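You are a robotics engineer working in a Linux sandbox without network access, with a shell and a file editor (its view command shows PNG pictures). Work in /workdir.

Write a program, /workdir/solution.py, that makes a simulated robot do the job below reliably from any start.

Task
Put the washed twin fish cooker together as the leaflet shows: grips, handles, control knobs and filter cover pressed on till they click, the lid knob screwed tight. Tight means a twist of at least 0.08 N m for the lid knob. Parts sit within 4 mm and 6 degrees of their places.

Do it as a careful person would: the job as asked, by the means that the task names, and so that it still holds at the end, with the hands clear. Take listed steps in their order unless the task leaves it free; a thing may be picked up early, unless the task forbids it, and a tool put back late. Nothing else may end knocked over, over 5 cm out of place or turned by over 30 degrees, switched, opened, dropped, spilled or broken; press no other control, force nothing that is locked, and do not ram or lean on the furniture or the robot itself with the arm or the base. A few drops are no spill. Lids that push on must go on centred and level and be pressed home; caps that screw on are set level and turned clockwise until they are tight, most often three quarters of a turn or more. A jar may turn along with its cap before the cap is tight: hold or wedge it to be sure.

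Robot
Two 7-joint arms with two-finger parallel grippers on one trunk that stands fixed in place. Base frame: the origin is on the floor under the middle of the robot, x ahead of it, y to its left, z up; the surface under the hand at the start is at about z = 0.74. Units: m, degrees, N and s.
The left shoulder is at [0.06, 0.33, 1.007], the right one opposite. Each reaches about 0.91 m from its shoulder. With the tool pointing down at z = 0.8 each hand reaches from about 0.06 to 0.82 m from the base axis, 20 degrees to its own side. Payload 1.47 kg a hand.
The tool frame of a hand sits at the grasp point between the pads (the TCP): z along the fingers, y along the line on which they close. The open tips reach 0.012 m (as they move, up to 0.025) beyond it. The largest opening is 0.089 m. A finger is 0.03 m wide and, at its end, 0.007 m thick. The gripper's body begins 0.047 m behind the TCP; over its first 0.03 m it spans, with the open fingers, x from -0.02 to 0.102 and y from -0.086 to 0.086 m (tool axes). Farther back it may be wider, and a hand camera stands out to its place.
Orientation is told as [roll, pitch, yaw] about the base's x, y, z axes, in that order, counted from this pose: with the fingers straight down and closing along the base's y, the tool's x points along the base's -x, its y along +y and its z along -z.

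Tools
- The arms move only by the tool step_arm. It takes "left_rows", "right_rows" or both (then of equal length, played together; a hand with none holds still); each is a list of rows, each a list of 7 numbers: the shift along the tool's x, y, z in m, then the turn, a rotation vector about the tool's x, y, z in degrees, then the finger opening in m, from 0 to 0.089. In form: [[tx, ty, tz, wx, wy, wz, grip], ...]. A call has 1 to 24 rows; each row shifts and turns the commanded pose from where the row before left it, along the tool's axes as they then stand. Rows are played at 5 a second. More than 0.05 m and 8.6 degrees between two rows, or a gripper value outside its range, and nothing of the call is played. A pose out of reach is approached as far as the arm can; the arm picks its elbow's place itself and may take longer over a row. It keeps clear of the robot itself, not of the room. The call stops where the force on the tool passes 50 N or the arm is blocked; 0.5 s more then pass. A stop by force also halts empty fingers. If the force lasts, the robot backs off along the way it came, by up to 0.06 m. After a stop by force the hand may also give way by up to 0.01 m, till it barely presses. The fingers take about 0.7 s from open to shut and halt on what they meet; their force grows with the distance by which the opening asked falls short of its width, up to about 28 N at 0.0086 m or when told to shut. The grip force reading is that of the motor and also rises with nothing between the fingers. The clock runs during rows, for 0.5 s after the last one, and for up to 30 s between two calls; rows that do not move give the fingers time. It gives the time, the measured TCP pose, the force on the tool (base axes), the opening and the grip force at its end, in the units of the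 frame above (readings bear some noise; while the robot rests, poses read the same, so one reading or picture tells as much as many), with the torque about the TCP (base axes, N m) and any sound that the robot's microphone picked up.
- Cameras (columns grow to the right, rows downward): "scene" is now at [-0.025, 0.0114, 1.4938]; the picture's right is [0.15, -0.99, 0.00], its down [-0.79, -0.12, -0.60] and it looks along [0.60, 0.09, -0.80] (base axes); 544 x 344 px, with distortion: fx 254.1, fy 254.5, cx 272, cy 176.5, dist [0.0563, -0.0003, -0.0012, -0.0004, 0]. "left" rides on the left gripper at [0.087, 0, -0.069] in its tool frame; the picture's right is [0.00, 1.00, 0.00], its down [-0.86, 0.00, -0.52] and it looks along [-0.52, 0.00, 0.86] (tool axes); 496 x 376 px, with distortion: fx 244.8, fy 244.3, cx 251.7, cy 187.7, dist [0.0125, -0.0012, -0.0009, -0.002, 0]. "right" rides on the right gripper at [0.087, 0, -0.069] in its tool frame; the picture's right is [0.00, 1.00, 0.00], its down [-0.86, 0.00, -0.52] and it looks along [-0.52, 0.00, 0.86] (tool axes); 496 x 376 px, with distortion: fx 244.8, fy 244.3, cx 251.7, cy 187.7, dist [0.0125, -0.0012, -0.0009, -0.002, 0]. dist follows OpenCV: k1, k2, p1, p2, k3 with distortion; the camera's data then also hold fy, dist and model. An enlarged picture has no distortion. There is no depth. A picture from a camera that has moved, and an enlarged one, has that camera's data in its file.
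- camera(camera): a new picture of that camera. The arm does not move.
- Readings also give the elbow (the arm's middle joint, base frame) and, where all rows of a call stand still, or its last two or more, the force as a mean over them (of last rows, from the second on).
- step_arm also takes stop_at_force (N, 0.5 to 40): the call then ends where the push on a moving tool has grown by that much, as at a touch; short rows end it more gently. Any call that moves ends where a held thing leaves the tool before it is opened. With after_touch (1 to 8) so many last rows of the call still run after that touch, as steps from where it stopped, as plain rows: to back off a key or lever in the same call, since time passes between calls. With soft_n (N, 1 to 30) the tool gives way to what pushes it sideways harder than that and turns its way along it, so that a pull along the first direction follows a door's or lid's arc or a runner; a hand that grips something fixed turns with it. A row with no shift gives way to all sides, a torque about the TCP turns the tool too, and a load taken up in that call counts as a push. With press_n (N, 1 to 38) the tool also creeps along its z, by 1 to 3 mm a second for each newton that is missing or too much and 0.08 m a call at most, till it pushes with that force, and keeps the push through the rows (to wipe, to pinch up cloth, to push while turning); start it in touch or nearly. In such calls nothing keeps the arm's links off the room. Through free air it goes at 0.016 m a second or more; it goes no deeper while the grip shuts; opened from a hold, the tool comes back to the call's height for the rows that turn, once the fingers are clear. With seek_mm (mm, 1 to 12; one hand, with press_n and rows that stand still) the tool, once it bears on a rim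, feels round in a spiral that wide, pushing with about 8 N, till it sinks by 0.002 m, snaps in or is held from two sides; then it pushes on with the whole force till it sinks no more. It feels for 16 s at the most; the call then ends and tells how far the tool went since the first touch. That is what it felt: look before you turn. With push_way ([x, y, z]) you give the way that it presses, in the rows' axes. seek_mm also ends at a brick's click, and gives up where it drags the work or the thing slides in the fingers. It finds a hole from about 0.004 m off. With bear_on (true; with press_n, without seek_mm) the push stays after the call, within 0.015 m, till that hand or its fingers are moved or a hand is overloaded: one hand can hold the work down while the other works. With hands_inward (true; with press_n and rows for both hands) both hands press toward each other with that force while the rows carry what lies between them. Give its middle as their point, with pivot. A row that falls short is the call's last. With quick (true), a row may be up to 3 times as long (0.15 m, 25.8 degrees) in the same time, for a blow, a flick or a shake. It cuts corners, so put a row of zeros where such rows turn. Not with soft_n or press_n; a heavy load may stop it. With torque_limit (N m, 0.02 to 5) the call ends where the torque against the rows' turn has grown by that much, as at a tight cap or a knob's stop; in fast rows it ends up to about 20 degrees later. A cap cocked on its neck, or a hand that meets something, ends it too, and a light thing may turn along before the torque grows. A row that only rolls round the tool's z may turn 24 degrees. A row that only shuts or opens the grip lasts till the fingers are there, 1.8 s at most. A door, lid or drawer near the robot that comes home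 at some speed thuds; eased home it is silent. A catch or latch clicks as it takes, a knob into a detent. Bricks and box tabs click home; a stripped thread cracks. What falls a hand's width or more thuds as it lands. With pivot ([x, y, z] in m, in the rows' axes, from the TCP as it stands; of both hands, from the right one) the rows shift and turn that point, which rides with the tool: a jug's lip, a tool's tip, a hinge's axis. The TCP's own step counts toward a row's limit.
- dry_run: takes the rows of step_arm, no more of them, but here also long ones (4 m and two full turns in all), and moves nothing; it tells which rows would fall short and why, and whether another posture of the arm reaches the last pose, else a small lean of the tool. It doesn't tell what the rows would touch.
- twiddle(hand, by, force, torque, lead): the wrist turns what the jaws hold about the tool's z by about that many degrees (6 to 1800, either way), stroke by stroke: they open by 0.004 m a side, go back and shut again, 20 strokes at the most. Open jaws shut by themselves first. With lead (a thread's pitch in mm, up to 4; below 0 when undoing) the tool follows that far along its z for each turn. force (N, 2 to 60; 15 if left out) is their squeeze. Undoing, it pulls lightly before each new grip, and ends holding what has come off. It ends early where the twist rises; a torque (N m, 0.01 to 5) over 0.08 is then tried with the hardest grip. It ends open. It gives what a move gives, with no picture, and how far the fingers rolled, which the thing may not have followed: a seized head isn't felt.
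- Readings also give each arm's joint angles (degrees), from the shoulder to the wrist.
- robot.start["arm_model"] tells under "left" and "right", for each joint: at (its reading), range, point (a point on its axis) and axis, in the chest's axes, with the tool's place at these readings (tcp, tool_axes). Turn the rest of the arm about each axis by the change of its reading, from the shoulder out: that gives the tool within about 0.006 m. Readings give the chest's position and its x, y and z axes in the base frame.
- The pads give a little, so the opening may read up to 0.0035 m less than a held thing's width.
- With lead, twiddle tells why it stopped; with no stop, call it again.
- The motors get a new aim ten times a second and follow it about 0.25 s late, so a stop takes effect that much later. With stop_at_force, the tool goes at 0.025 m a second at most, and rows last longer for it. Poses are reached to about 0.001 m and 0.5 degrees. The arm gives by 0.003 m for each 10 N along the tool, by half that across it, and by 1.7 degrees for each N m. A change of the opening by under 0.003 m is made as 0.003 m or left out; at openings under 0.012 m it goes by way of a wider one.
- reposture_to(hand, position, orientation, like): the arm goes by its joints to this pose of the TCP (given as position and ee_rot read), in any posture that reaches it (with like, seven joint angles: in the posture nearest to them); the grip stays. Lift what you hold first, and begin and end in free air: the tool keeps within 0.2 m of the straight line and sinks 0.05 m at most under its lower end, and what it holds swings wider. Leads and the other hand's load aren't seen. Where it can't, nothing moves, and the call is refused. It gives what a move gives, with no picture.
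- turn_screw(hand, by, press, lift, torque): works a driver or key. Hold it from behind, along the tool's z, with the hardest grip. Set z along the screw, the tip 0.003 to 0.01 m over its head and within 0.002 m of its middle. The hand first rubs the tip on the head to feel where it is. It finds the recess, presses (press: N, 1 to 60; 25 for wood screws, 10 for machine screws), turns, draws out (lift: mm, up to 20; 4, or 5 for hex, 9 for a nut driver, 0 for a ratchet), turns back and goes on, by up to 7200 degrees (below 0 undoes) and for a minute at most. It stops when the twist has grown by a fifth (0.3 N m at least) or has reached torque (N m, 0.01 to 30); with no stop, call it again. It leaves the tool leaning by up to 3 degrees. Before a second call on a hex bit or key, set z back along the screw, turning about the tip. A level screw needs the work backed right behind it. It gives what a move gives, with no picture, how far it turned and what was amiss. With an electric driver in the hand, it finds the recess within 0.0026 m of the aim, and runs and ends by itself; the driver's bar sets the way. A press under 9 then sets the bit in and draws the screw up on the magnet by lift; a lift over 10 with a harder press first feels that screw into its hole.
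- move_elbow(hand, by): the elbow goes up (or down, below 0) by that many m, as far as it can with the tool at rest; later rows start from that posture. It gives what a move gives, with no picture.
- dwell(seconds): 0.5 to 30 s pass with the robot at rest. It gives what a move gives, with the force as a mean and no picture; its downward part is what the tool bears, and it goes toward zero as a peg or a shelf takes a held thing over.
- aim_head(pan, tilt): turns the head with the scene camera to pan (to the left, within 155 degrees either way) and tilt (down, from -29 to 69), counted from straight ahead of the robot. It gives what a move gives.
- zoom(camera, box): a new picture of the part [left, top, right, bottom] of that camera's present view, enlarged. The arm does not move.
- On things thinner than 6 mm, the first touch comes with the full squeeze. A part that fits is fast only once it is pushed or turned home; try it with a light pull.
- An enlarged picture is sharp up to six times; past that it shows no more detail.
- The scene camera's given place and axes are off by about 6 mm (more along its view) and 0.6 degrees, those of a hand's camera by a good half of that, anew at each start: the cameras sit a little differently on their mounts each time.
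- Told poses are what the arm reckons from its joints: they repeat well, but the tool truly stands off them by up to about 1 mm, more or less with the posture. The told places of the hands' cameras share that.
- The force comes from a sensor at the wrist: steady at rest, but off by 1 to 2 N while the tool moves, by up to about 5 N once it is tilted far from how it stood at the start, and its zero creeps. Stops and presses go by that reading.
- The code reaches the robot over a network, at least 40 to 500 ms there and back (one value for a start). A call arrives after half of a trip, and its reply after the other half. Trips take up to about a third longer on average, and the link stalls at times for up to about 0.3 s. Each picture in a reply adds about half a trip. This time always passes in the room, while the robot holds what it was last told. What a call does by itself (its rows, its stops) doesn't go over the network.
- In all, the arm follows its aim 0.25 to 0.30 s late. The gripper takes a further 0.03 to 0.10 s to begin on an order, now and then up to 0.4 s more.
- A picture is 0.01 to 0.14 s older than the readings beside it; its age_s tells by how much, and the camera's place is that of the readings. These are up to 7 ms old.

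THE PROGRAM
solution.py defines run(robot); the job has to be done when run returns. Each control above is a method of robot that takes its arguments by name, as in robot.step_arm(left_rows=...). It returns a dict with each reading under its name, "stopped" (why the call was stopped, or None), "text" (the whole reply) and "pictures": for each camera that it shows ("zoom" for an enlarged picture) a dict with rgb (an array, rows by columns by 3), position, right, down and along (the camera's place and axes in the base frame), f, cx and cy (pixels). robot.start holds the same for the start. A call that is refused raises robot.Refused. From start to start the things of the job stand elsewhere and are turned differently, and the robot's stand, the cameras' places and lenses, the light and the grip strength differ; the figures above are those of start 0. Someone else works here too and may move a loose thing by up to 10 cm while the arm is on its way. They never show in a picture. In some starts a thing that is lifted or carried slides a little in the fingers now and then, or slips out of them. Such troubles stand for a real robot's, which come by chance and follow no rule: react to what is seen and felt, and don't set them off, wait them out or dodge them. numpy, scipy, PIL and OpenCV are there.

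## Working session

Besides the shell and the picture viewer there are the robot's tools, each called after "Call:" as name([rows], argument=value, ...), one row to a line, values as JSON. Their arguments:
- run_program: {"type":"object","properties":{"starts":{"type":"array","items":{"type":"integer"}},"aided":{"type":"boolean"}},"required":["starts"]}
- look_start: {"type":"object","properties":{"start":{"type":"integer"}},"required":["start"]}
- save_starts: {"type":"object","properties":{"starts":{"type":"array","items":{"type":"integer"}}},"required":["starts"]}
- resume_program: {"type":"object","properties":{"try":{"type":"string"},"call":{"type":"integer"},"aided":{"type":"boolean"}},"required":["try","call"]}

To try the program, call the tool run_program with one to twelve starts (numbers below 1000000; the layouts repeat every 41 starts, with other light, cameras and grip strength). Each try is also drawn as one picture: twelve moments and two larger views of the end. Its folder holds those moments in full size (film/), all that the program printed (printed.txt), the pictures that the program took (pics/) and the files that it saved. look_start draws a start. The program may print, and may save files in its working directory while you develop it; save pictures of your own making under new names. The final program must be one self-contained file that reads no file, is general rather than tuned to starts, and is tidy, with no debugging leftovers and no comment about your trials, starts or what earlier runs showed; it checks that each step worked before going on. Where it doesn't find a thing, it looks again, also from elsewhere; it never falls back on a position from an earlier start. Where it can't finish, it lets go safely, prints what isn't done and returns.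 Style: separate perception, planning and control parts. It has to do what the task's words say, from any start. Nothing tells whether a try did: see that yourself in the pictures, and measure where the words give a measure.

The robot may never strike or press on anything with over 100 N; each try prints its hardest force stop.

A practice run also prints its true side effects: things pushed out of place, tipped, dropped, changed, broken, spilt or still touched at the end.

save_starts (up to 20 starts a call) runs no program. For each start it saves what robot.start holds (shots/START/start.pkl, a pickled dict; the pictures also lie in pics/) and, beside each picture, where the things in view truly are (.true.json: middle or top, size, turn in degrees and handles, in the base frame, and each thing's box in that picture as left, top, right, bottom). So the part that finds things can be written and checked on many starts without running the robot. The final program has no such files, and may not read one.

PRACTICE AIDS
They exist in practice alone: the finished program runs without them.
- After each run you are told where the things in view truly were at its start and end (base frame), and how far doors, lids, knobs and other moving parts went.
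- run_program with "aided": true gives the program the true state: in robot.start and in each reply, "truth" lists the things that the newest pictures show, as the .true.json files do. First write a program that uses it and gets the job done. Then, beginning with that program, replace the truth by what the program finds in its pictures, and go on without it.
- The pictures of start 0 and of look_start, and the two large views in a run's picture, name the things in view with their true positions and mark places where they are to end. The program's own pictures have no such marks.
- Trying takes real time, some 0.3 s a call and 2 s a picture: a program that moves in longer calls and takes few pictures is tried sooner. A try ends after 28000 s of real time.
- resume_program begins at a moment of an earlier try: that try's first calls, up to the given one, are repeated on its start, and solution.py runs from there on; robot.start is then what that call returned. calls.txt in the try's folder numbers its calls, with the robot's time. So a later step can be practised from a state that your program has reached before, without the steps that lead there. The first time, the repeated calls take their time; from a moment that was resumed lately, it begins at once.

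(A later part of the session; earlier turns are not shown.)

```bash
cd /workdir; cat src/g_plan.py
```

```text
@dataclass
class Leg:
    """A stretch of a route: tool poses and postures, gone through by rows or in a swing of the joints."""
    tools: np.ndarray
    joints: np.ndarray
    swing: bool = False


class Router:
    """Finds routes for a hand with a given opening and load, which is (boxes, pose in the tool's frame)."""

    MARGIN, TIGHT, ELBOW_MARGIN, SKIM, HEADROOM = 0.014, 0.002, 0.012, 0.018, 0.03
    SWING_HEIGHT, CEILING = 1.02, 1.16
    BENDS = np.vstack([(0, 0), circle(0.15, count=8), circle(0.32, count=8), circle(0.55, count=8)])

    def __init__(self, arm, space, opening, load=None):
        self.arm, self.space, self.boxes, self.load = arm, space, gripper_boxes(opening), load
        self.pivot = apply(load[1], corners(load[0])).mean((0, 1)) if load else np.zeros(3)

    def clearance(self, tools, enough):
        result = self.space.clearance(tools, self.boxes, enough)
        return np.minimum(result, self.space.clearance(tools @ self.load[1], self.load[0], enough)) if self.load else result

    def elbow_room(self, joints):
        return self.space.distance(self.arm.balls(joints)).min(1) - Arm.BALL

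    def footing(self, joints):
        """The room that is left if the elbow strays: where the upper arm stands upright, rows may take it either way."""
        room = self.space.distance(self.arm.balls(joints)[:, :4]).min(1) - Arm.BALL
        return (room - 0.12 * ramp(np.abs(joints[..., 1]), 16, 8)).min()

    def _passable(self, joints, start):
        """Whether the arm keeps its limits and its distance, or at least gets no nearer to anything than it is."""
        room = min(self.ELBOW_MARGIN, self.elbow_room(start)[0] - 2 * MM)
        return (self.arm.allows(joints) | ~self.arm.allows(start)).all() and self.elbow_room(joints).min() >= room

    def _glide(self, joints, tools, margin):
        if self.clearance(tools, max(margin, 0) + MM).min() < margin:
            return None
        postures = self.arm.track(joints, tools)
        arrives = gap(self.arm.tools(postures[-1])[0], tools[-1])[0] < 3 * MM
        safe = self._passable(postures, joints) and self.footing(postures) >= min(0, self.footing(joints) - 0.01)
        return Leg(tools, postures) if arrives and safe else None

    def _chain(self, joints, stretches):
        legs = []
        for tools, margin in stretches:
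            leg = self._glide(legs[-1].joints[-1] if legs else joints, tools, margin)
            if leg is None:
                return None
            legs.append(leg)
        return legs

    def _margin_at(self, tool):
        return min(self.clearance(tool, self.MARGIN)[0] - 0.5 * MM, self.TIGHT)

    def reachable(self, tools, *ends):
        spare = min(0.012, *self.arm.solve(np.array(ends))[1]) - 1e-4
        return self.arm.within_reach(tools, self.pivot, spare)

    def straight(self, joints, start, goal):
        tools = np.array([*self.reachable(between(start, goal), start, goal)[:-1], goal])
        return self._chain(joints, [(tools, min(self._margin_at(start), self._margin_at(goal)))])

    def _lift(self, start, goal, height, inset=0.0):
        """The tops over start and goal, and the stretches up from the one and down to the other.

        An inset moves the tops toward the robot's middle, away from the wall.
        """
        tops, ways = [], []
        for end in (start, goal):
            rise = max(height - end[2, 3], 0)
            knee = raised(end, min(rise, 0.07))
            tops.append(shifted(raised(end, rise), (0, -np.sign(end[1, 3]) * inset * (rise > 0.1), 0)))
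            ways.append(np.array([end, *self.reachable([*between(end, knee), *between(knee, tops[-1])], start, goal)]))
        return tops, (ways[0][1:], self._margin_at(start)), (ways[1][::-1], self._margin_at(goal))

    def by_rows(self, joints, start, goal):
        """Up, across as low as it is safe, and down."""
        for height in np.arange(min(max(start[2, 3] + 0.02, goal[2, 3]), self.CEILING - MM), self.CEILING, 0.015):
            tops, up, down = self._lift(start, goal, height)
            across = self.reachable(self.arm.arc(*tops), start, goal)
            if self.clearance(across, self.MARGIN).min() >= self.MARGIN:
                return self._chain(joints, [up, (across, self.TIGHT), down])
        return None

    def _courses(self, start, goal):
        """Bent ways across, first those that keep the load over the bare table and away from its edges."""
        tools = np.array([start, *self.arm.arc(start, goal, 40)])
        share = np.linspace(0, 1, len(tools))[:, None]
        shifts = np.array([3 * share * (1 - share) * ((1 - share) * a + share * b)
                           for a, b in itertools.product(self.BENDS, repeat=2)])
        points = (tools @ np.r_[self.pivot, 1])[:, :2] + shifts
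        reach = np.linalg.norm(tools[:, :2, 3] + shifts - self.arm.shoulder[:2], axis=-1)
        below, about_it = (self.space.tops(points, margin, self.SWING_HEIGHT) - MAT_TOP for margin in (0.025, 0.1))
        risks = (1 + 8 * ramp(below, 0, 0.08) + 3 * ramp(about_it, 0.05, 0.15)
                 + 20 * (self.space.tops(points, -0.05, TABLE_TOP) < TABLE_TOP - 0.01)
                 + 20 * (ramp(reach, 0.68, 0.76) + ramp(reach, 0.26, 0.19)))
        costs = ((risks[:, 1:] + risks[:, :-1]) * np.linalg.norm(np.diff(points, axis=1), axis=-1)).sum(1)
        for best in np.argsort(costs)[[0, 1, 3, 7, 15, 31]]:
            yield np.array([shifted(tool, (*shift, 0)) for tool, shift in zip(tools, shifts[best])])

    def _lowered(self, tools):
        """The poses as low as one can pass through them in turn, over their first and last one.

        A long load may sag in the fingers, so it gets headroom over tall things.
        """
        heights, lowest = np.arange(TABLE_TOP, self.CEILING, 0.005), []
        for tool in tools:
            column = np.array([raised(tool, height - tool[2, 3]) for height in heights])
            lowest.append(np.where(self.clearance(column, self.SKIM) < self.SKIM, self.CEILING, heights).min())
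            hang = tool[2, 3] - apply(tool @ self.load[1], corners(self.load[0]))[..., 2].min()
            lowest[-1] += self.HEADROOM * (np.ptp(self.load[0]) > 0.1) * ramp(lowest[-1] - hang - TABLE_TOP, 0.04, 0.11)
        lowest[0], lowest[-1] = max(lowest[0], tools[0, 2, 3] + 0.01), max(lowest[-1], tools[-1, 2, 3] + 0.02)
        along = np.r_[0, np.cumsum(np.linalg.norm(np.diff(tools[:, :2, 3], axis=0), axis=1))]
        heights = (lowest - 1.5 * np.maximum(np.abs(along - along[:, None]) - 0.015, 0)).max(1)
        return np.array([raised(tool, height - tool[2, 3]) for tool, height in zip(tools, heights)])

    def skimming(self, joints, start, goal):
        """A route on which the load would take least harm from a fall, or None."""
        for course in self._courses(start, goal) if np.linalg.norm((start - goal)[:2, 3]) > 0.06 else ():
            across = self._lowered(course)
            up, down = self._lift(start, goal, across[0, 2, 3])[1], self._lift(start, goal, across[-1, 2, 3])[2]
            legs = self._chain(joints, [up, (self.reachable(across, start, goal), self.MARGIN / 2), down])
            if legs:
                return legs
        return None

    def _swing(self, start, goal):
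        joints = np.linspace(start, goal, int(np.abs(goal - start).max() / 4) + 2)
        tools = self.arm.tools(joints)
        gaps = self.clearance(tools, 2 * self.MARGIN)
        least = max(min(gaps[0], gaps[-1]) - 3 * MM, min(self.TIGHT, gaps[0] - MM))
        clear = gaps.min() >= least and self._passable(joints, start)
        return Leg(tools, joints, True) if clear else None

    def by_swing(self, joints, start, goal):
        """Up, over by the joints, which sets the posture anew, and down."""
        for rise, inset in ((0, 0), (0, 0.12), (0.07, 0)):
            _, up, down = self._lift(start, goal, self.SWING_HEIGHT + rise, inset)
            first = self._chain(joints, [up])
            if first is None:
                continue
            risen = first[0].joints[-1]
            for swivel in self.arm.swivels:
                posture = self.arm.solve(down[0][0], swivel)[0][0]
                last = self.arm.allows(posture) and self.footing(posture) >= 0 and self._chain(posture, [down])
                if not last:
                    continue
                vias = [np.r_[via[:6], (risen[6] + posture[6]) / 2] for via in self.arm.vias]
                for stops in [[risen, posture]] + [[risen, via, posture] for via in vias]:
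                    swings = [self._swing(a, b) for a, b in itertools.pairwise(stops)]
                    if all(swings):
                        swings[-1].tools[-1] = down[0][0]
                        return first + swings + last
        return None

    def route(self, joints, start, goal):
        """The legs from start to goal, or None. The last leg comes down from above the goal."""
        distance, angle = gap(start, goal)
        sideways = np.linalg.norm((start - goal)[:2, 3])
        ways = [self.by_rows, self.by_swing] if self.load or distance < 0.1 else [self.by_swing, self.by_rows]
        if angle < 45 and sideways < 0.01 + 0.8 * abs(start[2, 3] - goal[2, 3]) and sideways < 0.08:
            ways.insert(0, self.straight)
        return next(filter(None, (way(joints, start, goal) for way in ways)), None)

    def detour(self, joints, start, goal):
        """A route that begins with a step out of a tight place, and if need be with a swing from there, or None."""
        ways = [-start[:3, 2], UP, *(np.r_[way, rise] for rise in (0.4, 0) for way in circle(1, count=8))]
        steps = (self._chain(joints, [(between(start, shifted(start, distance * unit(way)), 0.01), self._margin_at(start))])
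                 for distance, way in itertools.product((0.03, 0.08), ways))
        steps = list(filter(None, steps))
        swings = (step + [self._swing(step[0].joints[-1], via)] for step in steps for via in self.arm.vias)
        for first in filter(all, itertools.chain(steps, swings)):
            rest = self.route(first[-1].joints[-1], first[-1].tools[-1], goal)
            if rest:
                return first + rest
        return None


@dataclass(eq=False)
class Grasp:
    """The tool's pose in a thing's frame. Askew pads don't lie flat on its faces."""
    hold: np.ndarray
    width: float
    cost: float
    pinch: Pinch
    askew: bool

    @property
    def seated(self):
        """The hold when the thing is in its seat."""
        return rolled_holds(self)[-1] if self.pinch.slant else self.hold


@functools.cache
def grasps_of(kind):
    """All the ways to take a kind of thing by its pinches."""
    result, itself = [], Space([(kind.shape.boxes, np.eye(4))])
    for pinch in kind.pinches:
        frame = flat(*np.array(pinch.centre) * MM, pinch.yaw) @ pose(rotation=turn((1, 0, 0), pinch.slant + pinch.roll))
        xs, zs = np.meshgrid(np.linspace(-0.45, 0.45, 7) * pinch.length, np.linspace(-0.48, 0.48, 20) * pinch.height)
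        pitches = (0, -15, 15, -30, 30) if pinch.slant else (-5, 5, *range(-180, 180, 10))
        for roll in (0,) if pinch.slant or pinch.length < 10 else (0, -12, 12):
            width = (pinch.width + pinch.height * np.sin(np.radians(abs(roll)))) * MM
            found = []
            for pitch, flip in itertools.product(pitches, (0, 180)):
                sine, cosine = np.sin(np.radians(pitch)), np.cos(np.radians(pitch))
                aside, ahead = xs * cosine - zs * sine, -xs * sine - zs * cosine
                tool = frame @ pose(rotation=turn((0, 1, 0), pitch) @ turn((1, 0, 0), roll) @ turn(UP, flip)) @ DOWN
                askew = bool(pitch if pinch.slant else roll)
                for bite in [(7 - 15 * abs(sine)) / cosine] if pinch.slant else np.arange(-12, max(ahead.max() + 2, 7), 2):
                    covered = ((np.abs(aside) < 15) & (ahead < bite)).mean()
                    if covered > max(0.25, 4 / pinch.height):
                        cost = 3 * (1 - covered) + 1.5 * askew + 0.02 * np.hypot(*pinch.offset(kind.pinches[0])[:2])
                        found.append(Grasp(tool @ pose((0, 0, bite * MM - tip_reach(width))), width, cost, pinch, askew))
            gaps = itself.clearance([grasp.hold for grasp in found], gripper_boxes(width + 4 * MM), 2 * MM)
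            result += [grasp for grasp, room in zip(found, gaps) if room > 1.2 * MM or pinch.slant]
    return result


def takes_beside(kind, grasp):
    """The grasps from the top that leave room for a given one and can stand the thing on the table, the best first."""
    giving, result = Space([(gripper_boxes(grasp.width + play), grasp.hold) for play in (0, 0.012)]), []
    takes = [take for take in grasps_of(kind) if take.hold[2, 2] < -0.999 and take.width < 0.076
             and take.hold[2, 3] - tip_reach(take.width) > 1.5 * MM]
    for width in {take.width for take in takes}:
        group = [take for take in takes if take.width == width]
        gaps = [giving.clearance([take.hold for take in group], gripper_boxes(width + play), 4 * MM) for play in (0, 0.012)]
        result += itertools.compress(group, np.min(gaps, 0) > 2.5 * MM)
    return sorted(result, key=lambda take: take.cost)


def about_flange(grasp, angle):
    """A turn about the edge of the flange that a slanted pinch holds, which lowers the far side."""
    frame = flat(*np.array(grasp.pinch.centre) * MM, grasp.pinch.yaw)
    return about(apply(frame, np.array([0, 15.7, 16.6]) * MM), turn(frame[:3, 0], angle))


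def rolled_holds(grasp):
    """The holds that the tool passes through as it rolls a slanted pinch upright."""
    return np.array([about_flange(grasp, angle) @ grasp.hold for angle in np.linspace(0, abs(grasp.pinch.slant), 6)])


@dataclass
class Transfer:
    """A plan to take a thing with a hand and to set it down in a place, or to pass it to the other hand."""
    hand: object
    grasp: Grasp
    opening: float
    place: np.ndarray
    final: bool = False
    taken_by: Grasp = None


class Planner:
    """Chooses hands, grasps and places from what is known of the scene."""

    HOVER = 0.045
    BERTH = np.array([[-0.015], [0.015]])
    TRUNK = np.array([[(-0.2, -0.3, 0), (0.01, 0.3, 0.98)], [(-0.3, -0.06, 0.98), (-0.17, 0.06, 1.45)],
                      [(-0.2, -0.08, 1.45), (0, 0.08, 1.6)]])

    def __init__(self, scene, hands):
        self.scene, self.hands = scene, hands

    def other(self, hand):
        return self.hands[self.hands[0] is hand]

    def berth(self, hand, thing):
        """What to add to a thing's boxes: the helping hand keeps well off the cooker."""
        return self.BERTH * (hand is not self.hands[0] and thing.stack[0].kind is HOUSING)

    def bodies(self, hand, without=None, parked=True):
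        """What is in a hand's way, with the other arm parked or as it is."""
        result = [(thing.boxes + self.berth(hand, thing), thing.pose)
                  for thing in self.scene.parts + self.scene.fixtures if not thing.borne_by([without])]
        result += [(np.array([[(-0.06, -0.06, -0.4), (0.06, 0.06, 0.07)]]), pose(each.arm.shoulder)) for each in self.hands]
        other = self.other(hand)
        joints = other.arm.solve(other.home)[0] if parked else other.joints
        return result + [(self.TRUNK, np.eye(4)), *other.arm.bodies(joints, other.width)]

    def router(self, hand):
        load = hand.load and (hand.load.boxes, hand.load.offset)
        return Router(hand.arm, Space(self.bodies(hand, hand.load, False)), hand.width, load)

    def rate(self, hand, thing, place, grasps, rise=0.01, holds=None):
        """What each grasp costs with the thing in a place (inf if it won't do), and the best opening for it."""
        tools = place @ np.reshape([grasp.hold for grasp in grasps] if holds is None else holds, (-1, 4, 4))
        costs, openings = np.full(len(grasps), np.inf), np.zeros(len(grasps))
        tilts = np.degrees(np.arccos(np.clip(-tools[:, 2, 2], -1, 1)))
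        usable = np.flatnonzero(tilts < 76)
        if not len(usable):
            return costs, openings
        lifted = tools[usable].copy()
        lifted[:, 2, 3] += rise
        joints, slacks = hand.arm.solve(lifted)
        costs[usable] = np.where(hand.arm.allows(joints) & (slacks > 3 * MM), (tilts[usable] / 30) ** 2
                                 + ramp(slacks, 0.02, 0) + 1.5 * ramp(np.abs(joints[:, 6]), 120, 167), np.inf)
        bodies = self.bodies(hand, thing)
        around, with_thing = Space(bodies), Space(bodies + [(thing.boxes, place)])
        widths = np.array([grasp.width for grasp in grasps])
        for width in set(widths):
            group = np.flatnonzero(np.isfinite(costs) & (widths == width))
            if len(group):
                shut = around.clearance(tools[group], gripper_boxes(width), 3 * MM)
                costs[group] += np.where(shut > 1.2 * MM, ramp(shut, 3 * MM, 0) * 2, np.inf)
            group = group[np.isfinite(costs[group])]
            if len(group):
                choices = np.unique(np.minimum(width + np.array([5, 8, 13, 22]) * MM, WIDEST))
                way_in = tools[group, None] @ np.array([pose((0, 0, -back)) for back in (0, 0.02, *[self.HOVER] * 3)])
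                way_in[..., 2, 3] += (0, 0, 0, 0.035, 0.08)
                gaps = np.array([with_thing.clearance(way_in, gripper_boxes(opening), 6 * MM).reshape(-1, 5).min(1)
                                 for opening in choices])
                best = (np.minimum(gaps, 3 * MM) + 0.3 * gaps + 0.01 * choices[:, None]).argmax(0)
                room, openings[group] = gaps[best, np.arange(len(group))], choices[best]
                costs[group] += np.where(room > 1.2 * MM, ramp(room, 3 * MM, 0) * 2
                                         + ramp(openings[group] - width, 13 * MM, 3 * MM), np.inf)
        usable = np.flatnonzero(np.isfinite(costs))
        if len(usable):
            postures = [hand.arm.solve(tools[usable] @ pose((0, 0, -back)))[0] for back in (0, self.HOVER)]
            room = np.min([around.distance(hand.arm.balls(joints)).min(1) for joints in postures], 0) - Arm.BALL
            costs[usable] += np.where(room > Router.ELBOW_MARGIN, ramp(room, 0.04, 0), np.inf)
        return costs, openings

    def picks(self, hand, thing, grasps):
        """The grasps that can take the thing where it lies, as (cost, grasp, opening), the best first."""
        costs, openings = self.rate(hand, thing, thing.pose, grasps)
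        costs = costs + [grasp.cost + thing.failures(grasp) for grasp in grasps]
        return [(costs[i], grasps[i], openings[i]) for i in np.argsort(costs) if np.isfinite(costs[i])]

    def seatings(self, thing, step, seat):
        """The ways in which the assembling hand can set the thing on its seat, as (cost, grasp, place)."""
        grasps = [grasp for grasp in grasps_of(thing.kind) if not grasp.askew
                  and not grasp.pinch.offset(thing.kind.pinches[0]).any()
                  and (step.joint != SCREWS or grasp.hold[2, 2] < -0.999)]
        holds = [grasp.seated for grasp in grasps]
        hand, result = self.hands[0], []
        for yaw in np.arange(0, 360, max(thing.kind.period, 60)):
            place = raised(seat, step.drop * MM) @ flat(0, 0, 0, yaw)
            costs = self.rate(hand, thing, place, grasps, step.hover, holds)[0]
            if thing.kind is POT:
                costs += self.rate(hand, thing, raised(place, step.hover), grasps, 0.07)[0] / 4
            result += [(cost, grasp, place) for cost, grasp in zip(costs, grasps) if np.isfinite(cost)]
        return sorted(result, key=lambda way: way[0] + way[1].cost)

    def regrip(self, things):
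        """The best way for the assembling hand to grip one of the mounted things, as (thing, hold, opening), or None."""
        ways = []
        for thing in things:
            grasps = [grasp for grasp in grasps_of(thing.kind) if not grasp.askew]
            costs, openings = self.rate(self.hands[0], thing, thing.pose, grasps, holds=[grasp.seated for grasp in grasps])
            costs += [grasp.cost for grasp in grasps]
            best = costs.argmin()
            ways.append((costs[best], thing, grasps[best].seated, min(openings[best], grasps[best].width + 0.012)))
        cost, *way = min(ways, key=lambda way: way[0])
        return way if np.isfinite(cost) else None

    def can_carry(self, hand, thing, grasp, place):
        """Whether there are routes to the thing and, with it, on to the place."""
        space, start = Space(self.bodies(hand, thing)), thing.pose @ grasp.hold
        router = Router(hand.arm, space, grasp.width, (thing.boxes, inverse(grasp.hold)))
        joints, goal = hand.joints, place @ grasp.hold
        if thing.base is not hand:
            hover = start @ pose((0, 0, -self.HOVER))
            legs = Router(hand.arm, Space(self.bodies(hand)), min(grasp.width + 0.022, WIDEST)).route(
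                hand.arm.solve(hand.home)[0][0], hand.home, hover)
            if not legs:
                return False
            joints = hand.arm.track(legs[-1].joints[-1], between(hover, start))[-1]
        return bool(router.route(joints, start, goal) or router.skimming(joints, start, goal))

    def direct(self, thing, step, seatings, choosy):
        """A transfer by the assembling hand from where the thing lies to its seat. A choosy one shuns awkward grasps."""
        hand, limit = self.hands[0], 1.5 * seatings[0][0] + seatings[0][1].cost + (3 if choosy else np.inf)
        picks = {grasp: (cost, opening) for cost, grasp, opening in self.picks(hand, thing, list({way[1]: 0 for way in seatings}))}
        ways = [(picks[grasp][0] + 1.5 * cost, grasp, place) for cost, grasp, place in seatings if grasp in picks]
        for cost, grasp, place in sorted(ways, key=lambda way: way[0])[:12]:
            if cost < limit and self.can_carry(hand, thing, grasp, raised(place, step.hover)):
                return Transfer(hand, grasp, picks[grasp][1], place, final=True)
        return None

    def spots(self, hand, thing, rest):
        """Free places on the table within the reach of this hand and the assembling one, the best first."""
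        reaches = [self.hands[0].arm.shoulder[:2], hand.arm.shoulder[:2]]
        grid = [point for point in itertools.product(np.arange(0.2, 0.8, 0.025), np.arange(-0.4, 0.9, 0.025))
                if all(0.24 < np.linalg.norm(point - shoulder) < 0.75 for shoulder in reaches)]
        places = np.array([flat(x, y, MAT_TOP, yaw) for x, y in grid for yaw in range(0, 360, 30)])
        points = apply(rest, corners(thing.boxes).reshape(-1, 3))
        column = np.array([[points.min(0), points.max(0) + 0.1 * UP]])
        standing = Space([(other.boxes + self.berth(hand, other) / 2, other.pose) for other in self.scene.parts + self.scene.fixtures
                          if not other.borne_by([thing]) and other.corners[:, 2].max() > MAT_TOP + 4 * MM])
        room = standing.clearance(places, column, 0.05)
        feet = corners(column)[0, ::2] @ places[:, :3, :3].transpose(0, 2, 1) + places[:, None, :3, 3]
        free = (room > 0.012) & self.scene.on_table(0.5 * (feet + feet.mean(1, keepdims=True)), 0.025).all(1)
        places, room, feet = places[free], room[free], feet[free]
        if not len(places):
            return places
        depths = self.scene.mat_depths(np.linspace(feet, feet[:, (1, 3, 0, 2)], 6))
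        even = (depths.min((0, 2)) > 0.01) | (depths.max((0, 2)) < -0.01)
        places[:, 2, 3] = np.where(depths.max((0, 2)) > 0, MAT_TOP, TABLE_TOP)
        places = places @ rest
        costs = (3 * np.linalg.norm(places[:, :2, 3] - thing.middle[:2], axis=1) + 2 * ramp(room, 0.05, 0.01)
                 + ~even * 0.15 / np.ptp(column[..., :2]) - 0.08 * (places[:, :3, :3] * thing.pose[:3, :3]).sum((1, 2))
                 + sum(~self.scene.on_table(feet, margin).all(1) for margin in (-0.015, 0.015, 0.05))
                 + sum(3 * ramp(np.linalg.norm(places[:, :2, 3] - shoulder, axis=1), 0.58, 0.75) for shoulder in reaches))
        return places[np.argsort(costs)]

    def staging(self, hand, thing, picks, rest, onward, leads_on=lambda: True):
        """A transfer that lays the thing down in the given rest where the assembling hand has an onward grasp."""
        picks = [pick for pick in picks if (rest @ pick[1].hold)[2, 2] < -0.3][:80]
        grasps, tried = [pick[1] for pick in picks], []
        for place in self.spots(hand, thing, rest)[:800] if picks else ():
            if len(tried) > 30 or any(alike(place, other, 0.03, 20) for other in tried):
                continue
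            costs = self.rate(hand, thing, place, grasps)[0] + [pick[0] for pick in picks]
            if not np.isfinite(costs.min()) or self.rate(self.hands[0], thing, place, onward)[0].min() > 2.5:
                continue
            _, grasp, opening = picks[costs.argmin()]
            if self.can_carry(hand, thing, grasp, raised(place, 0.02)):
                with thing.supposed_at(place):
                    if leads_on():
                        return Transfer(hand, grasp, opening, place)
            tried.append(place)
        return None

    def standing(self, hand, thing, picks, step, seatings):
        """A transfer that stands the thing upright where the assembling hand can take it to its seat."""
        onward = [grasp for grasp in {way[1]: 0 for way in seatings}
                  if apply(grasp.hold, corners(gripper_boxes(grasp.width)))[..., 2].min() > 1.2 * MM]
        return self.staging(hand, thing, picks, np.eye(4), onward[:30], lambda: self.direct(thing, step, seatings, True))

    def shifting(self, hand, thing, picks):
        """A transfer that lays a leaning or toppled thing down as it is, where it can be taken from its top."""
        rest = pose(-UP * (corners(thing.boxes) @ thing.pose[2, :3]).min(), thing.pose[:3, :3])
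        onward = [grasp for grasp in grasps_of(thing.kind) if grasp.hold[2, 2] < -0.75 and (rest @ grasp.hold)[2, 2] < -0.7]
        return self.staging(hand, thing, picks, rest, onward) if onward and tilt_of(rest) > 5 else None

    def passing(self, giver, thing, picks):
        """A transfer that holds an overturned thing out to the other hand, which takes it from its top."""
        taker = self.other(giver)
        across = unit(taker.arm.shoulder - giver.arm.shoulder)
        meeting = (giver.arm.shoulder + taker.arm.shoulder) / 2 + (0.42, 0, 0.07)
        pairs = [(cost + take.cost, grasp, opening, take) for cost, grasp, opening in picks[:200]
                 for take in takes_beside(thing.kind, grasp)[:3]]
        for _, grasp, opening, take in sorted(pairs, key=lambda pair: pair[0])[:40]:
            line = unit(grasp.hold[:3, 2] - take.hold[:3, 2])
            for spin in range(0, 360, 30):
                place = pose(meeting, turn(across, spin) @ Rotation.align_vectors([across], [line])[0].as_matrix())
                if all(self.can_pose(hand, thing, place @ hold @ pose((0, 0, -back)))
                       for hand, hold in ((giver, grasp.hold), (taker, take.hold)) for back in (0, 0.1)):
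                    if self.can_carry(giver, thing, grasp, place):
                        return Transfer(giver, grasp, opening, place, taken_by=take)
        return None

    def can_pose(self, hand, thing, tool):
        joints, slack = hand.arm.solve(tool)
        router = Router(hand.arm, Space(self.bodies(hand, thing)), WIDEST)
        return (slack[0] > 0.02 and hand.arm.allows(joints)[0] and abs(joints[0, 6]) < 130
                and router.clearance(tool, 0.03)[0] > 0.025 and router.elbow_room(joints)[0] > 0.025)

    def transfer(self, thing, step, seat, choosy):
        """The next transfer that brings the thing to its seat, or nearer to it."""
        seatings = self.seatings(thing, step, seat)
        if not seatings:
            raise Setback(f"the seat of the {thing.kind.name} is out of reach")
        choosy = choosy and not thing.kind.stand
        plan = None if choosy and tilt_of(thing.pose) > 5 else self.direct(thing, step, seatings, choosy)
        if plan:
            return plan
        options = [(hand, picks) for hand in self.hands if (picks := self.picks(hand, thing, grasps_of(thing.kind)))]
        options.sort(key=lambda option: option[1][0][0])
        for hand, picks in options:
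            plan = plan or self.standing(hand, thing, picks, step, seatings)
        plan = plan or self.direct(thing, step, seatings, False)
        for way, (hand, picks) in itertools.product((self.shifting, self.passing), options):
            plan = plan or way(hand, thing, picks)
        if plan is None:
            raise Setback(f"no hand can take the {thing.kind.name} where it lies")
        return plan
```

```bash
cd /workdir; sed -n '/^@dataclass/,$p' src/c_parts.py
```

```text
@dataclass(frozen=True)
class Pinch:
    """Two opposite faces for the pads, in mm. At yaw 0 they face along the thing's y, at roll 90 along its z.

    A slanted pinch holds a heavy thing by its flange, with the outer fingertip as a prop under it.
    """
    centre: tuple
    yaw: float
    width: float
    length: float
    height: float
    slant: float = 0.0
    roll: float = 0.0

    def offset(self, other):
        """How far it lies from another pinch, or from that one's mirror image if they are slanted."""
        return np.abs(self.centre) - np.abs(other.centre) if self.slant else np.subtract(self.centre, other.centre)


def round_pinches(z, diameter, height):
    return [Pinch((0, 0, z), yaw, diameter, 4, height) for yaw in range(0, 180, 30)]


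def box_pinches(z, width, depth, height):
    """Across the middle of a box both ways, and near the ends of its long sides."""
    ends = [(side * (width / 2 - 12), 0, 0, depth) for side in (-1, 1) if width > 50]
    ends += [(0, side * (depth / 2 - 12), 90, width) for side in (-1, 1) if depth > 50]
    return ([Pinch((0, 0, z), 0, depth, min(width, 30), height), Pinch((0, 0, z), 90, width, min(depth, 30), height)]
            + [Pinch((x, y, z), yaw, across, 24, height) for x, y, yaw, across in ends])


def tumbled(roll, pitch):
    return turn((0, 1, 0), pitch) @ turn((1, 0, 0), roll)


@dataclass(eq=False)
class Kind:
    """A sort of thing. The period is the turn after which it is the same again.

    The rests are the turns about its x axis in which it may lie, the tumbles the further turns about x and y in which
    it may end after a fall. After the turns of its twins it has the same outline, and only its mark tells them apart.
    The yaws are a range that it is known to face in. It may come on a stand.
    """
    name: str
    shape: Shape
    period: float
    pinches: list = ()
    count: int = 1
    rests: tuple = (0,)
    tumbles: tuple = ()
    twins: tuple = ((0, 180),)
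    mark: object = None
    floors: tuple = (MAT_TOP, TABLE_TOP)
    yaws: tuple = ()
    pointer: bool = False
    fixed: bool = False
    stand: object = None

    def at_rest(self, place):
        """The pose turned into the nearest attitude in which the thing can lie on a level surface."""
        up, angles = place[2, :3], np.radians(self.rests)[:, None]
        ups = np.vstack([np.cos(angles) * UP + np.sin(angles) * unit(up * (1, 1, 0)), np.eye(3), -np.eye(3)])
        return stood(place, ups[(ups @ up).argmax()])

    def turned_like(self, place, other):
        """Of the poses in which the thing is the same as in the place, the one that is nearest to the other pose."""
        yaw = yaw_of(inverse(place) @ other)
        return place @ flat(0, 0, 0, yaw - wrapped(yaw, self.period))

    def look_alikes(self, place):
        """The pose, and those in which the thing has the same outline."""
        middle = (self.shape.boxes[:, 0].min(0) + self.shape.boxes[:, 1].max(0)) / 2
        return [place] + [place @ about(middle, tumbled(*twin)) for twin in self.twins if self.mark]


TABLE = Kind("table", slab_shape(800, 1500, 30, WOOD), 180, fixed=True)
WIDE_MAT = Kind("wide mat", slab_shape(370, 450, 8, LIGHT), 180, count=2, floors=(TABLE_TOP,), yaws=(-15, 15), fixed=True)
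NARROW_MAT = Kind("narrow mat", slab_shape(109, 439, 8, BLUE), 180, floors=(TABLE_TOP,), yaws=(-15, 15), fixed=True)
LEAFLET = Kind("leaflet", slab_shape(420, 297, 2, LIGHT), 360, rests=(60,), floors=(TABLE_TOP,), yaws=(-130, -50), fixed=True)
WALL = Kind("wall", block_shape((-1500, 1500, -1000, -750, -710, 1500), (400, 650, -1000, 1500, -710, 1500)), 360)
UNSEEN = Kind("unseen things", block_shape((-400, 400, -750, 750, 30, 210), (220, 400, -750, 750, 210, 300)), 360)
FINGERS = Kind("fingers", fingers_shape(), 360)
POINTER = Kind("pointer", mark_shape(17, 1, rectangle(-1, 1, -13, -3)), 360)
PIN_HOLES = Kind("pin holes", mark_shape(0, 1, circle(4.9, 0, -25), circle(4.9, 0, 25)), 180)
SHAFT_HOLE = Kind("shaft hole", mark_shape(0, 1, circle(4.4)), ROUND)
SOCKET = Kind("socket", mark_shape(0, 1, centred(9.8, 16.2, 0, 0, 45.3)), 360)
SLOTS = Kind("slots", mark_shape(12, -1, *[centred(4.3, 38.3, 0, x) for x in (-17.4, 0, 17.4)]), 180)
MOUTH = Kind("mouth", mark_shape(40, 0, centred(27.6, 37.3)), 180)
STAND = Kind("heater stand", block_shape((-68, 68, 61, 115, 0, 64)), 360)
HOUSING = Kind("housing", housing_shape(), 360, floors=(TABLE_TOP,))
POT = Kind("pot", pot_shape(), 180, [Pinch((x, y, 81.4), yaw, 14, 30, 14, -25)
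                                     for x, y, yaw in ((0, 87.3, 0), (0, -87.3, 180), (107.3, 0, -90), (-107.3, 0, 90))])
HEATER = Kind("heater", heater_shape(), 360, [Pinch((0, 88, 113), 0, 48, 30, 30)], tumbles=((-38, 0),), stand=STAND)
LID = Kind("lid", lid_shape(), 360, [Pinch((0, 22, 20), 90, 66, 30, 18)])
GUARD = Kind("guard", guard_shape(), 180, [Pinch((0, 0, 47), 90, 4, 30, 24)])
BASKET = Kind("basket", basket_shape(), 360, [Pinch((0, -61, 73), 90, 24, 30, 20)], 2)
HANDLE = Kind("handle", handle_shape(), 360,
              [Pinch((0, 45, 9), 90, 24, 30, 18), Pinch((0, 8, 9), 90, 22, 30, 16), Pinch((0, -30, 9), 90, 22, 30, 16),
               Pinch((0, -30, 9), 90, 15.5, 30, 22, roll=90)], 2, tumbles=((0, 90), (0, -90), (180, 0)), mark=SOCKET)
GRIP = Kind("side grip", grip_shape(), 180, box_pinches(12, 24, 84, 24) + [Pinch((0, y, 12), 90, 24, 24, 23, roll=90) for y in (-30, 30)],
            2, tumbles=((0, 90), (180, 0)), twins=((0, 90), (0, 180), (0, 270)), mark=PIN_HOLES)
COVER = Kind("filter cover", cover_shape(), 180, box_pinches(6, 74, 58, 12), tumbles=((180, 0),), mark=SLOTS)
CUP = Kind("drip cup", cup_shape(), 180, box_pinches(31, 33, 43, 18) + box_pinches(9, 33, 43, 18),
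           tumbles=((90, 0), (0, 90), (180, 0)), twins=((90, 0), (180, 0), (270, 0)), mark=MOUTH)
GREASE_FILTER = Kind("grease filter", filter_shape(LIGHT), 180, box_pinches(5.5, 57, 41, 7))
CHARCOAL_FILTER = Kind("charcoal filter", filter_shape(DARK), 180, box_pinches(5.5, 57, 41, 7))
RED_KNOB, WHITE_KNOB = (Kind(name, knob_shape(colour), 360, round_pinches(8.5, 30, 17), tumbles=((90, 0), (180, 0)),
                             mark=SHAFT_HOLE, pointer=True) for name, colour in (("red knob", RED), ("white knob", LIGHT)))
LID_KNOB = Kind("lid knob", lid_knob_shape(), ROUND, round_pinches(21.5, 34, 13) + round_pinches(7.5, 18, 15),
                rests=(0, 180, 62))
PARTS = [HOUSING, POT, HEATER, LID, GUARD, BASKET, HANDLE, COVER, GRIP, CUP, CHARCOAL_FILTER, GREASE_FILTER,
         RED_KNOB, WHITE_KNOB, LID_KNOB]

BULKY, FLOATING = (POT, HEATER, GUARD, BASKET, LID), (POT, GUARD, BASKET, LID)
RESTS, CLICKS, SCREWS = "rests", "clicks", "screws"


@dataclass(frozen=True)
class Step:
    """One part and its seat in the frame of its base, in mm.

    At entry over the seat it meets pins or a rim. Where the fingers can't follow, it is let go at drop over the seat.
    """
    part: Kind
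    base: Kind
    seat: tuple
    entry: float
    joint: str = RESTS
    which: int = 0
    drop: float = 0.0

    @property
    def hover(self):
        return (self.entry - self.drop + 10) * MM


STEPS = [
    Step(CUP, HOUSING, (141.5, 70, 64), 16),
    Step(GRIP, HOUSING, (-140, -20, 90), 13, CLICKS),
    Step(GRIP, HOUSING, (140, -20, 90), 13, CLICKS),
    Step(POT, HOUSING, (0, 0, 28), 30),
    Step(HEATER, HOUSING, (0, 44, 32), 20),
    Step(RED_KNOB, HEATER, (-38, 88, 128), 10, CLICKS),
    Step(WHITE_KNOB, HEATER, (38, 88, 128), 10, CLICKS),
    Step(GUARD, HOUSING, (0, -5, 46), 5),
    Step(BASKET, HOUSING, (-53, -10, 49), 5),
    Step(BASKET, HOUSING, (53, -10, 49), 5),
    Step(HANDLE, BASKET, (0, -133, 83), 11, CLICKS, 0),
    Step(HANDLE, BASKET, (0, -133, 83), 11, CLICKS, 1),
    Step(LID, POT, (0, 0, 93), 7),
    Step(GREASE_FILTER, LID, (0, 22, 10.6), 18.3, drop=17),
    Step(CHARCOAL_FILTER, LID, (0, 22, 19.6), 9.3, drop=8),
    Step(LID_KNOB, LID, (0, -42, 11), 11, SCREWS),
    Step(COVER, LID, (0, 22, 22), 7, CLICKS),
]

DOWN = pose(rotation=np.diag([-1.0, 1.0, -1.0]))
WIDEST = 0.089


def tip_reach(opening):
    """How far the fingertips stand beyond the TCP."""
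    return np.interp(opening / MM, (0, 15, 30, 45, 60, 75, 89), (24.4, 25.3, 25.2, 23.7, 21.5, 17.4, 12.6)) * MM


def gripper_boxes(opening):
    """The gripper in the tool's frame. The first two boxes are the pads."""
    tip, half = tip_reach(opening) / MM, opening / 2 / MM
    pairs = [(15, half, half + 7.5, tip - 40, tip), (9, half + 7, half + 12, tip - 40, tip - 8),
             (14, half, half + 22, tip - 62, tip - 33), (9, 40, 58 + 0.63 * half, -92, -42)]
    boxes = [(-x, x, *sorted((side * y0, side * y1)), z0, z1) for x, y0, y1, z0, z1 in pairs for side in (-1, 1)]
    boxes += [(-24, 24, -52, 52, -150, -47), (-53, -24, -20, 20, -122, -82), (24, 72, -8, 8, -125, -75),
              (68, 104, -15, 15, -98, -55), (-48, 48, -48, 48, -260, -150)]
    return np.reshape(boxes, (-1, 3, 2)).transpose(0, 2, 1) * MM


class Thing:
    """One thing in the room. It moves along with its base, which is another thing, a hand or None.

    Its seat is where it belongs in the frame of its base, once it has been mounted.
    """

    def __init__(self, kind, place):
        self.kind, self.base, self.offset = kind, None, place
        self.seat, self.failed = None, []

    @property
    def pose(self):
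        return self.offset if self.base is None else self.base.pose @ self.offset

    @pose.setter
    def pose(self, place):
        self.offset = place if self.base is None else inverse(self.base.pose) @ place

    @property
    def boxes(self):
        return self.kind.shape.boxes

    @property
    def hull(self):
        """One box round all of its boxes."""
        return np.array([[self.boxes[:, 0].min(0), self.boxes[:, 1].max(0)]])

    @property
    def corners(self):
        return apply(self.pose, corners(self.boxes).reshape(-1, 3))

    @property
    def middle(self):
        points = self.corners
        return (points.min(0) + points.max(0)) / 2

    @property
    def bottom(self):
        return self.lowest(self.pose)

    def lowest(self, place):
        return apply(place, corners(self.boxes))[..., 2].min()

    def grounded(self, place, floor):
        return raised(place, floor - self.lowest(place))

    @property
    def stack(self):
        """The things that bear this one, from the lowest on, and itself."""
        return (self.base.stack if isinstance(self.base, Thing) else []) + [self]

    @property
    def due(self):
        """Where a mounted thing is when it and all that bears it are in their seats."""
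        return self.base.due @ self.seat if self.base else self.pose

    def attach(self, base):
        place, self.base = self.pose, base
        self.pose = place

    @contextlib.contextmanager
    def supposed_at(self, place):
        base, offset = self.base, self.offset
        self.base, self.offset = None, place
        try:
            yield
        finally:
            self.base, self.offset = base, offset

    def borne_by(self, things, firmly=False):
        """The first of the things that is this one or bears it, if any. A floating part isn't borne firmly."""
        if self in things:
            return self
        if isinstance(self.base, Thing) and not (firmly and self.kind in FLOATING):
            return self.base.borne_by(things, firmly)
        return None

    def failures(self, grasp):
        """A cost for being like the grasps that have failed on it."""
        return sum(3 * (gap(grasp.hold, hold)[1] < 25) for hold in self.failed)


def merged(thing, riders):
    """One kind for a thing together with what is mounted on it."""
    shape = Shape(0)
    for rider in riders:
        part, place = rider.kind.shape, inverse(thing.pose) @ rider.pose
        ways = (part.rows[:, 3:12].reshape(-1, 3) @ place[:3, :3].T).reshape(-1, 9)
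        shape.rows = np.vstack([shape.rows, np.c_[apply(place, part.rows[:, :3]), ways, part.rows[:, 12:]]])
        shape.boxes = np.vstack([shape.boxes, np.sort(apply(place, part.boxes), 1)])
    return Kind(thing.kind.name, shape, 360, floors=thing.kind.floors)
```

```bash
cd /workdir; cat src/h_control.py
```

```text
# ======================================================================================
# Control: moving, feeling and looking with the hands
# ======================================================================================


@dataclass(frozen=True)
class Pace:
    """The longest shift and turn of one row."""
    shift: float
    turn: float


BRISK, STEADY, GENTLE, CREEP = Pace(0.04, 8.0), Pace(0.025, 6.0), Pace(0.01, 2.5), Pace(0.0025, 1.5)


class Link:
    """The robot, its newest readings and the clicks that it has heard."""

    def __init__(self, robot):
        self.robot, self.readings = robot, robot.start
        self.clicked = False

    def call(self, tool, **arguments):
        """Makes a call. A part has clicked from when it snaps on till when it pops off."""
        self.readings = getattr(self.robot, tool)(**arguments)
        for sound in re.findall(r"\b(snap|click|pop)", self.readings["text"].partition("heard:")[2].partition("\n")[0]):
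            self.clicked = sound != "pop"
        return self.readings

    def picture(self, camera, box=None):
        if box is None:
            return self.robot.camera(camera=camera)["pictures"][camera]
        return self.robot.zoom(camera=camera, box=box)["pictures"]["zoom"]


def roll_pitch_yaw(rotation):
    yaw = heading(rotation[:, 0])
    pitch = heading((np.hypot(*rotation[:2, 0]), -rotation[2, 0]))
    rest = turn((0, 1, 0), -pitch) @ turn(UP, -yaw) @ rotation
    return [float(heading(rest[1:, 1])), float(pitch), float(yaw)]


class Hand:
    """One arm with its gripper and camera. Its home is out of the other arm's way."""

    def __init__(self, link, side, swivels, home, lean):
        self.link, self.side = link, side
        self.arm = Arm(link.readings, side, swivels)
        self.home = self.arm.facing_out(self.arm.shoulder + home, lean)
        self.camera = Camera(link.readings["pictures"][side], self.pose)
        self.opening, self.load, self.gripped = WIDEST, None, None

    def read(self, name):
        return np.array(self.link.readings[f"{self.side}_{name}"])

    @property
    def pose(self):
        return pose(self.read("position"), Rotation.from_euler("xyz", self.read("ee_rot"), degrees=True).as_matrix()) @ DOWN

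    @property
    def joints(self):
        return self.read("joint angles")

    @property
    def width(self):
        return float(np.clip(self.read("gripper_width"), 0, WIDEST))

    @property
    def bodies(self):
        return self.arm.bodies(self.joints, self.width)

    @property
    def clamps(self):
        """Whether something keeps the fingers from closing as far as they are told."""
        return self.width > self.opening + 2 * MM

    def inward(self, point):
        """The level direction from a point to the shoulder."""
        return unit((self.arm.shoulder - point) * (1, 1, 0))

    def play(self, steps, **options):
        """Plays steps along the tool's axes. Tells whether a touch that was asked for has ended them."""
        rows = [[*map(float, step), float(self.opening)] for step in steps]
        stopped = self.link.call("step_arm", **{f"{self.side}_rows": rows}, **options)["stopped"]
        if stopped and not (options and "force" in stopped or "seek_mm" in options):
            raise Setback(f"the {self.side} hand was {stopped}")
        return bool(stopped)

    def follow(self, path, pace, **options):
        """Moves through the poses, easing in and out. Tells whether it ended at a touch."""
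        path = [self.pose, *path]
        steps = np.array([difference(b, a) for a, b in itertools.pairwise(path)])
        lengths = np.maximum(np.linalg.norm(steps[:, :3], axis=1) / pace.shift,
                             np.degrees(np.linalg.norm(steps[:, 3:], axis=1)) / pace.turn)
        marks = np.r_[0, np.cumsum(lengths + 1e-9)]
        for begin, end in itertools.pairwise(np.linspace(0, marks[-1], int(marks[-1] / 20) + 2)):
            count = int(np.ceil(end - begin))
            shares = np.r_[0.3, 0.7, np.ones(count - 2), 0.7, 0.3] if count > 2 else np.ones(count)
            places = np.interp(begin + (end - begin) * np.cumsum(shares) / shares.sum(), marks, np.arange(len(marks)))
            legs = np.minimum(places.astype(int), len(steps) - 1)
            poses = [self.pose] + [nudged(path[leg], steps[leg] * (place - leg)) for leg, place in zip(legs, places)]
            moves = [difference(inverse(a) @ b, np.eye(4)) for a, b in itertools.pairwise(poses)]
            if self.play([np.r_[move[:3], np.degrees(move[3:])] for move in moves] + [np.zeros(6)], **options):
                return True
        return False

    def move(self, goal, pace=GENTLE, **options):
        """Goes straight to the pose and corrects what the readings show to be left. Tells whether it touched."""
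        for _ in range(3):
            if alike(self.pose, goal, 0.9 * MM, 0.6):
                break
            if self.follow([goal], pace, **options):
                return True
        return False

    def swing(self, goal, posture):
        """Goes by the joints, in parts short enough for the tool to stay near the straight line."""
        halfway = (self.joints + posture) / 2
        middle, ends = self.arm.tools(halfway)[0], np.array([self.pose[:3, 3], goal[:3, 3]])
        divisible = np.abs(posture - self.joints).max() > 20
        if not divisible or (np.linalg.norm(middle[:3, 3] - ends.mean(0)) < 0.15 and middle[2, 3] > ends[:, 2].min() - 0.03):
            try:
                stopped = self.link.call("reposture_to", hand=self.side, position=goal[:3, 3].tolist(),
                                         orientation=roll_pitch_yaw((goal @ DOWN)[:3, :3]), like=posture.tolist())["stopped"]
            except self.link.robot.Refused as refusal:
                if not divisible:
                    raise Setback(f"the {self.side} arm can't swing there: {refusal}") from refusal
            else:
                if stopped:
                    raise Setback(f"the {self.side} hand was {stopped}")
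                return
        self.swing(middle, halfway)
        self.swing(goal, posture)

    def travel(self, legs):
        for leg in legs:
            if leg.swing:
                self.swing(leg.tools[-1], leg.joints[-1])
            elif not all(alike(self.pose, tool, MM, 1) for tool in leg.tools):
                self.follow(leg.tools, STEADY if self.load else BRISK)

    def grip(self, opening):
        self.opening = min(opening, WIDEST)
        if abs(self.width - self.opening) > 1.5 * MM:
            self.play([np.zeros(6)])

    def hold(self, thing):
        """Notes what the hand holds from now on and how it has gripped that, or that it holds nothing."""
        if self.load and self.load.base is self:
            self.load.attach(None)
        self.load = thing
        if thing:
            thing.attach(self)
            self.gripped = thing.offset

    def back_off(self, distance):
        self.move(self.pose @ pose((0, 0, -distance)), STEADY)

    def press(self, force, lean=0.3, **options):
        """Pushes down with the force and eases off again. A lean toward the shoulder makes up for the arm's give."""
        way = unit(lean * self.inward(self.pose[:3, 3]) - UP) @ self.pose[:3, :3]
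        self.play([np.zeros(6)] * 6, press_n=force, push_way=way.tolist(), **options)
        self.play([np.zeros(6)] * 6, press_n=1, push_way=way.tolist())

    def twiddle(self, angle, torque, lead):
        """Turns what the jaws hold. Tells by how much, and whether it has become tight."""
        text = self.link.call("twiddle", hand=self.side, by=angle, force=15, torque=torque, lead=lead)["text"]
        self.opening = self.width
        rolled = re.search(r"fingers rolled: (-?[\d.]+)", text)
        return float(rolled[1]) if rolled else 0.0, "rose to the torque" in text

    def look(self, points=None):
        """A new view, enlarged to the points if any are given."""
        picture = self.link.picture(self.side, None if points is None else self.camera.box_around(points, self.pose))
        return View(picture, self.camera, self.pose, [(gripper_boxes(self.width)[:9] + np.array([[-2], [2]]) * MM, self.pose)])
```

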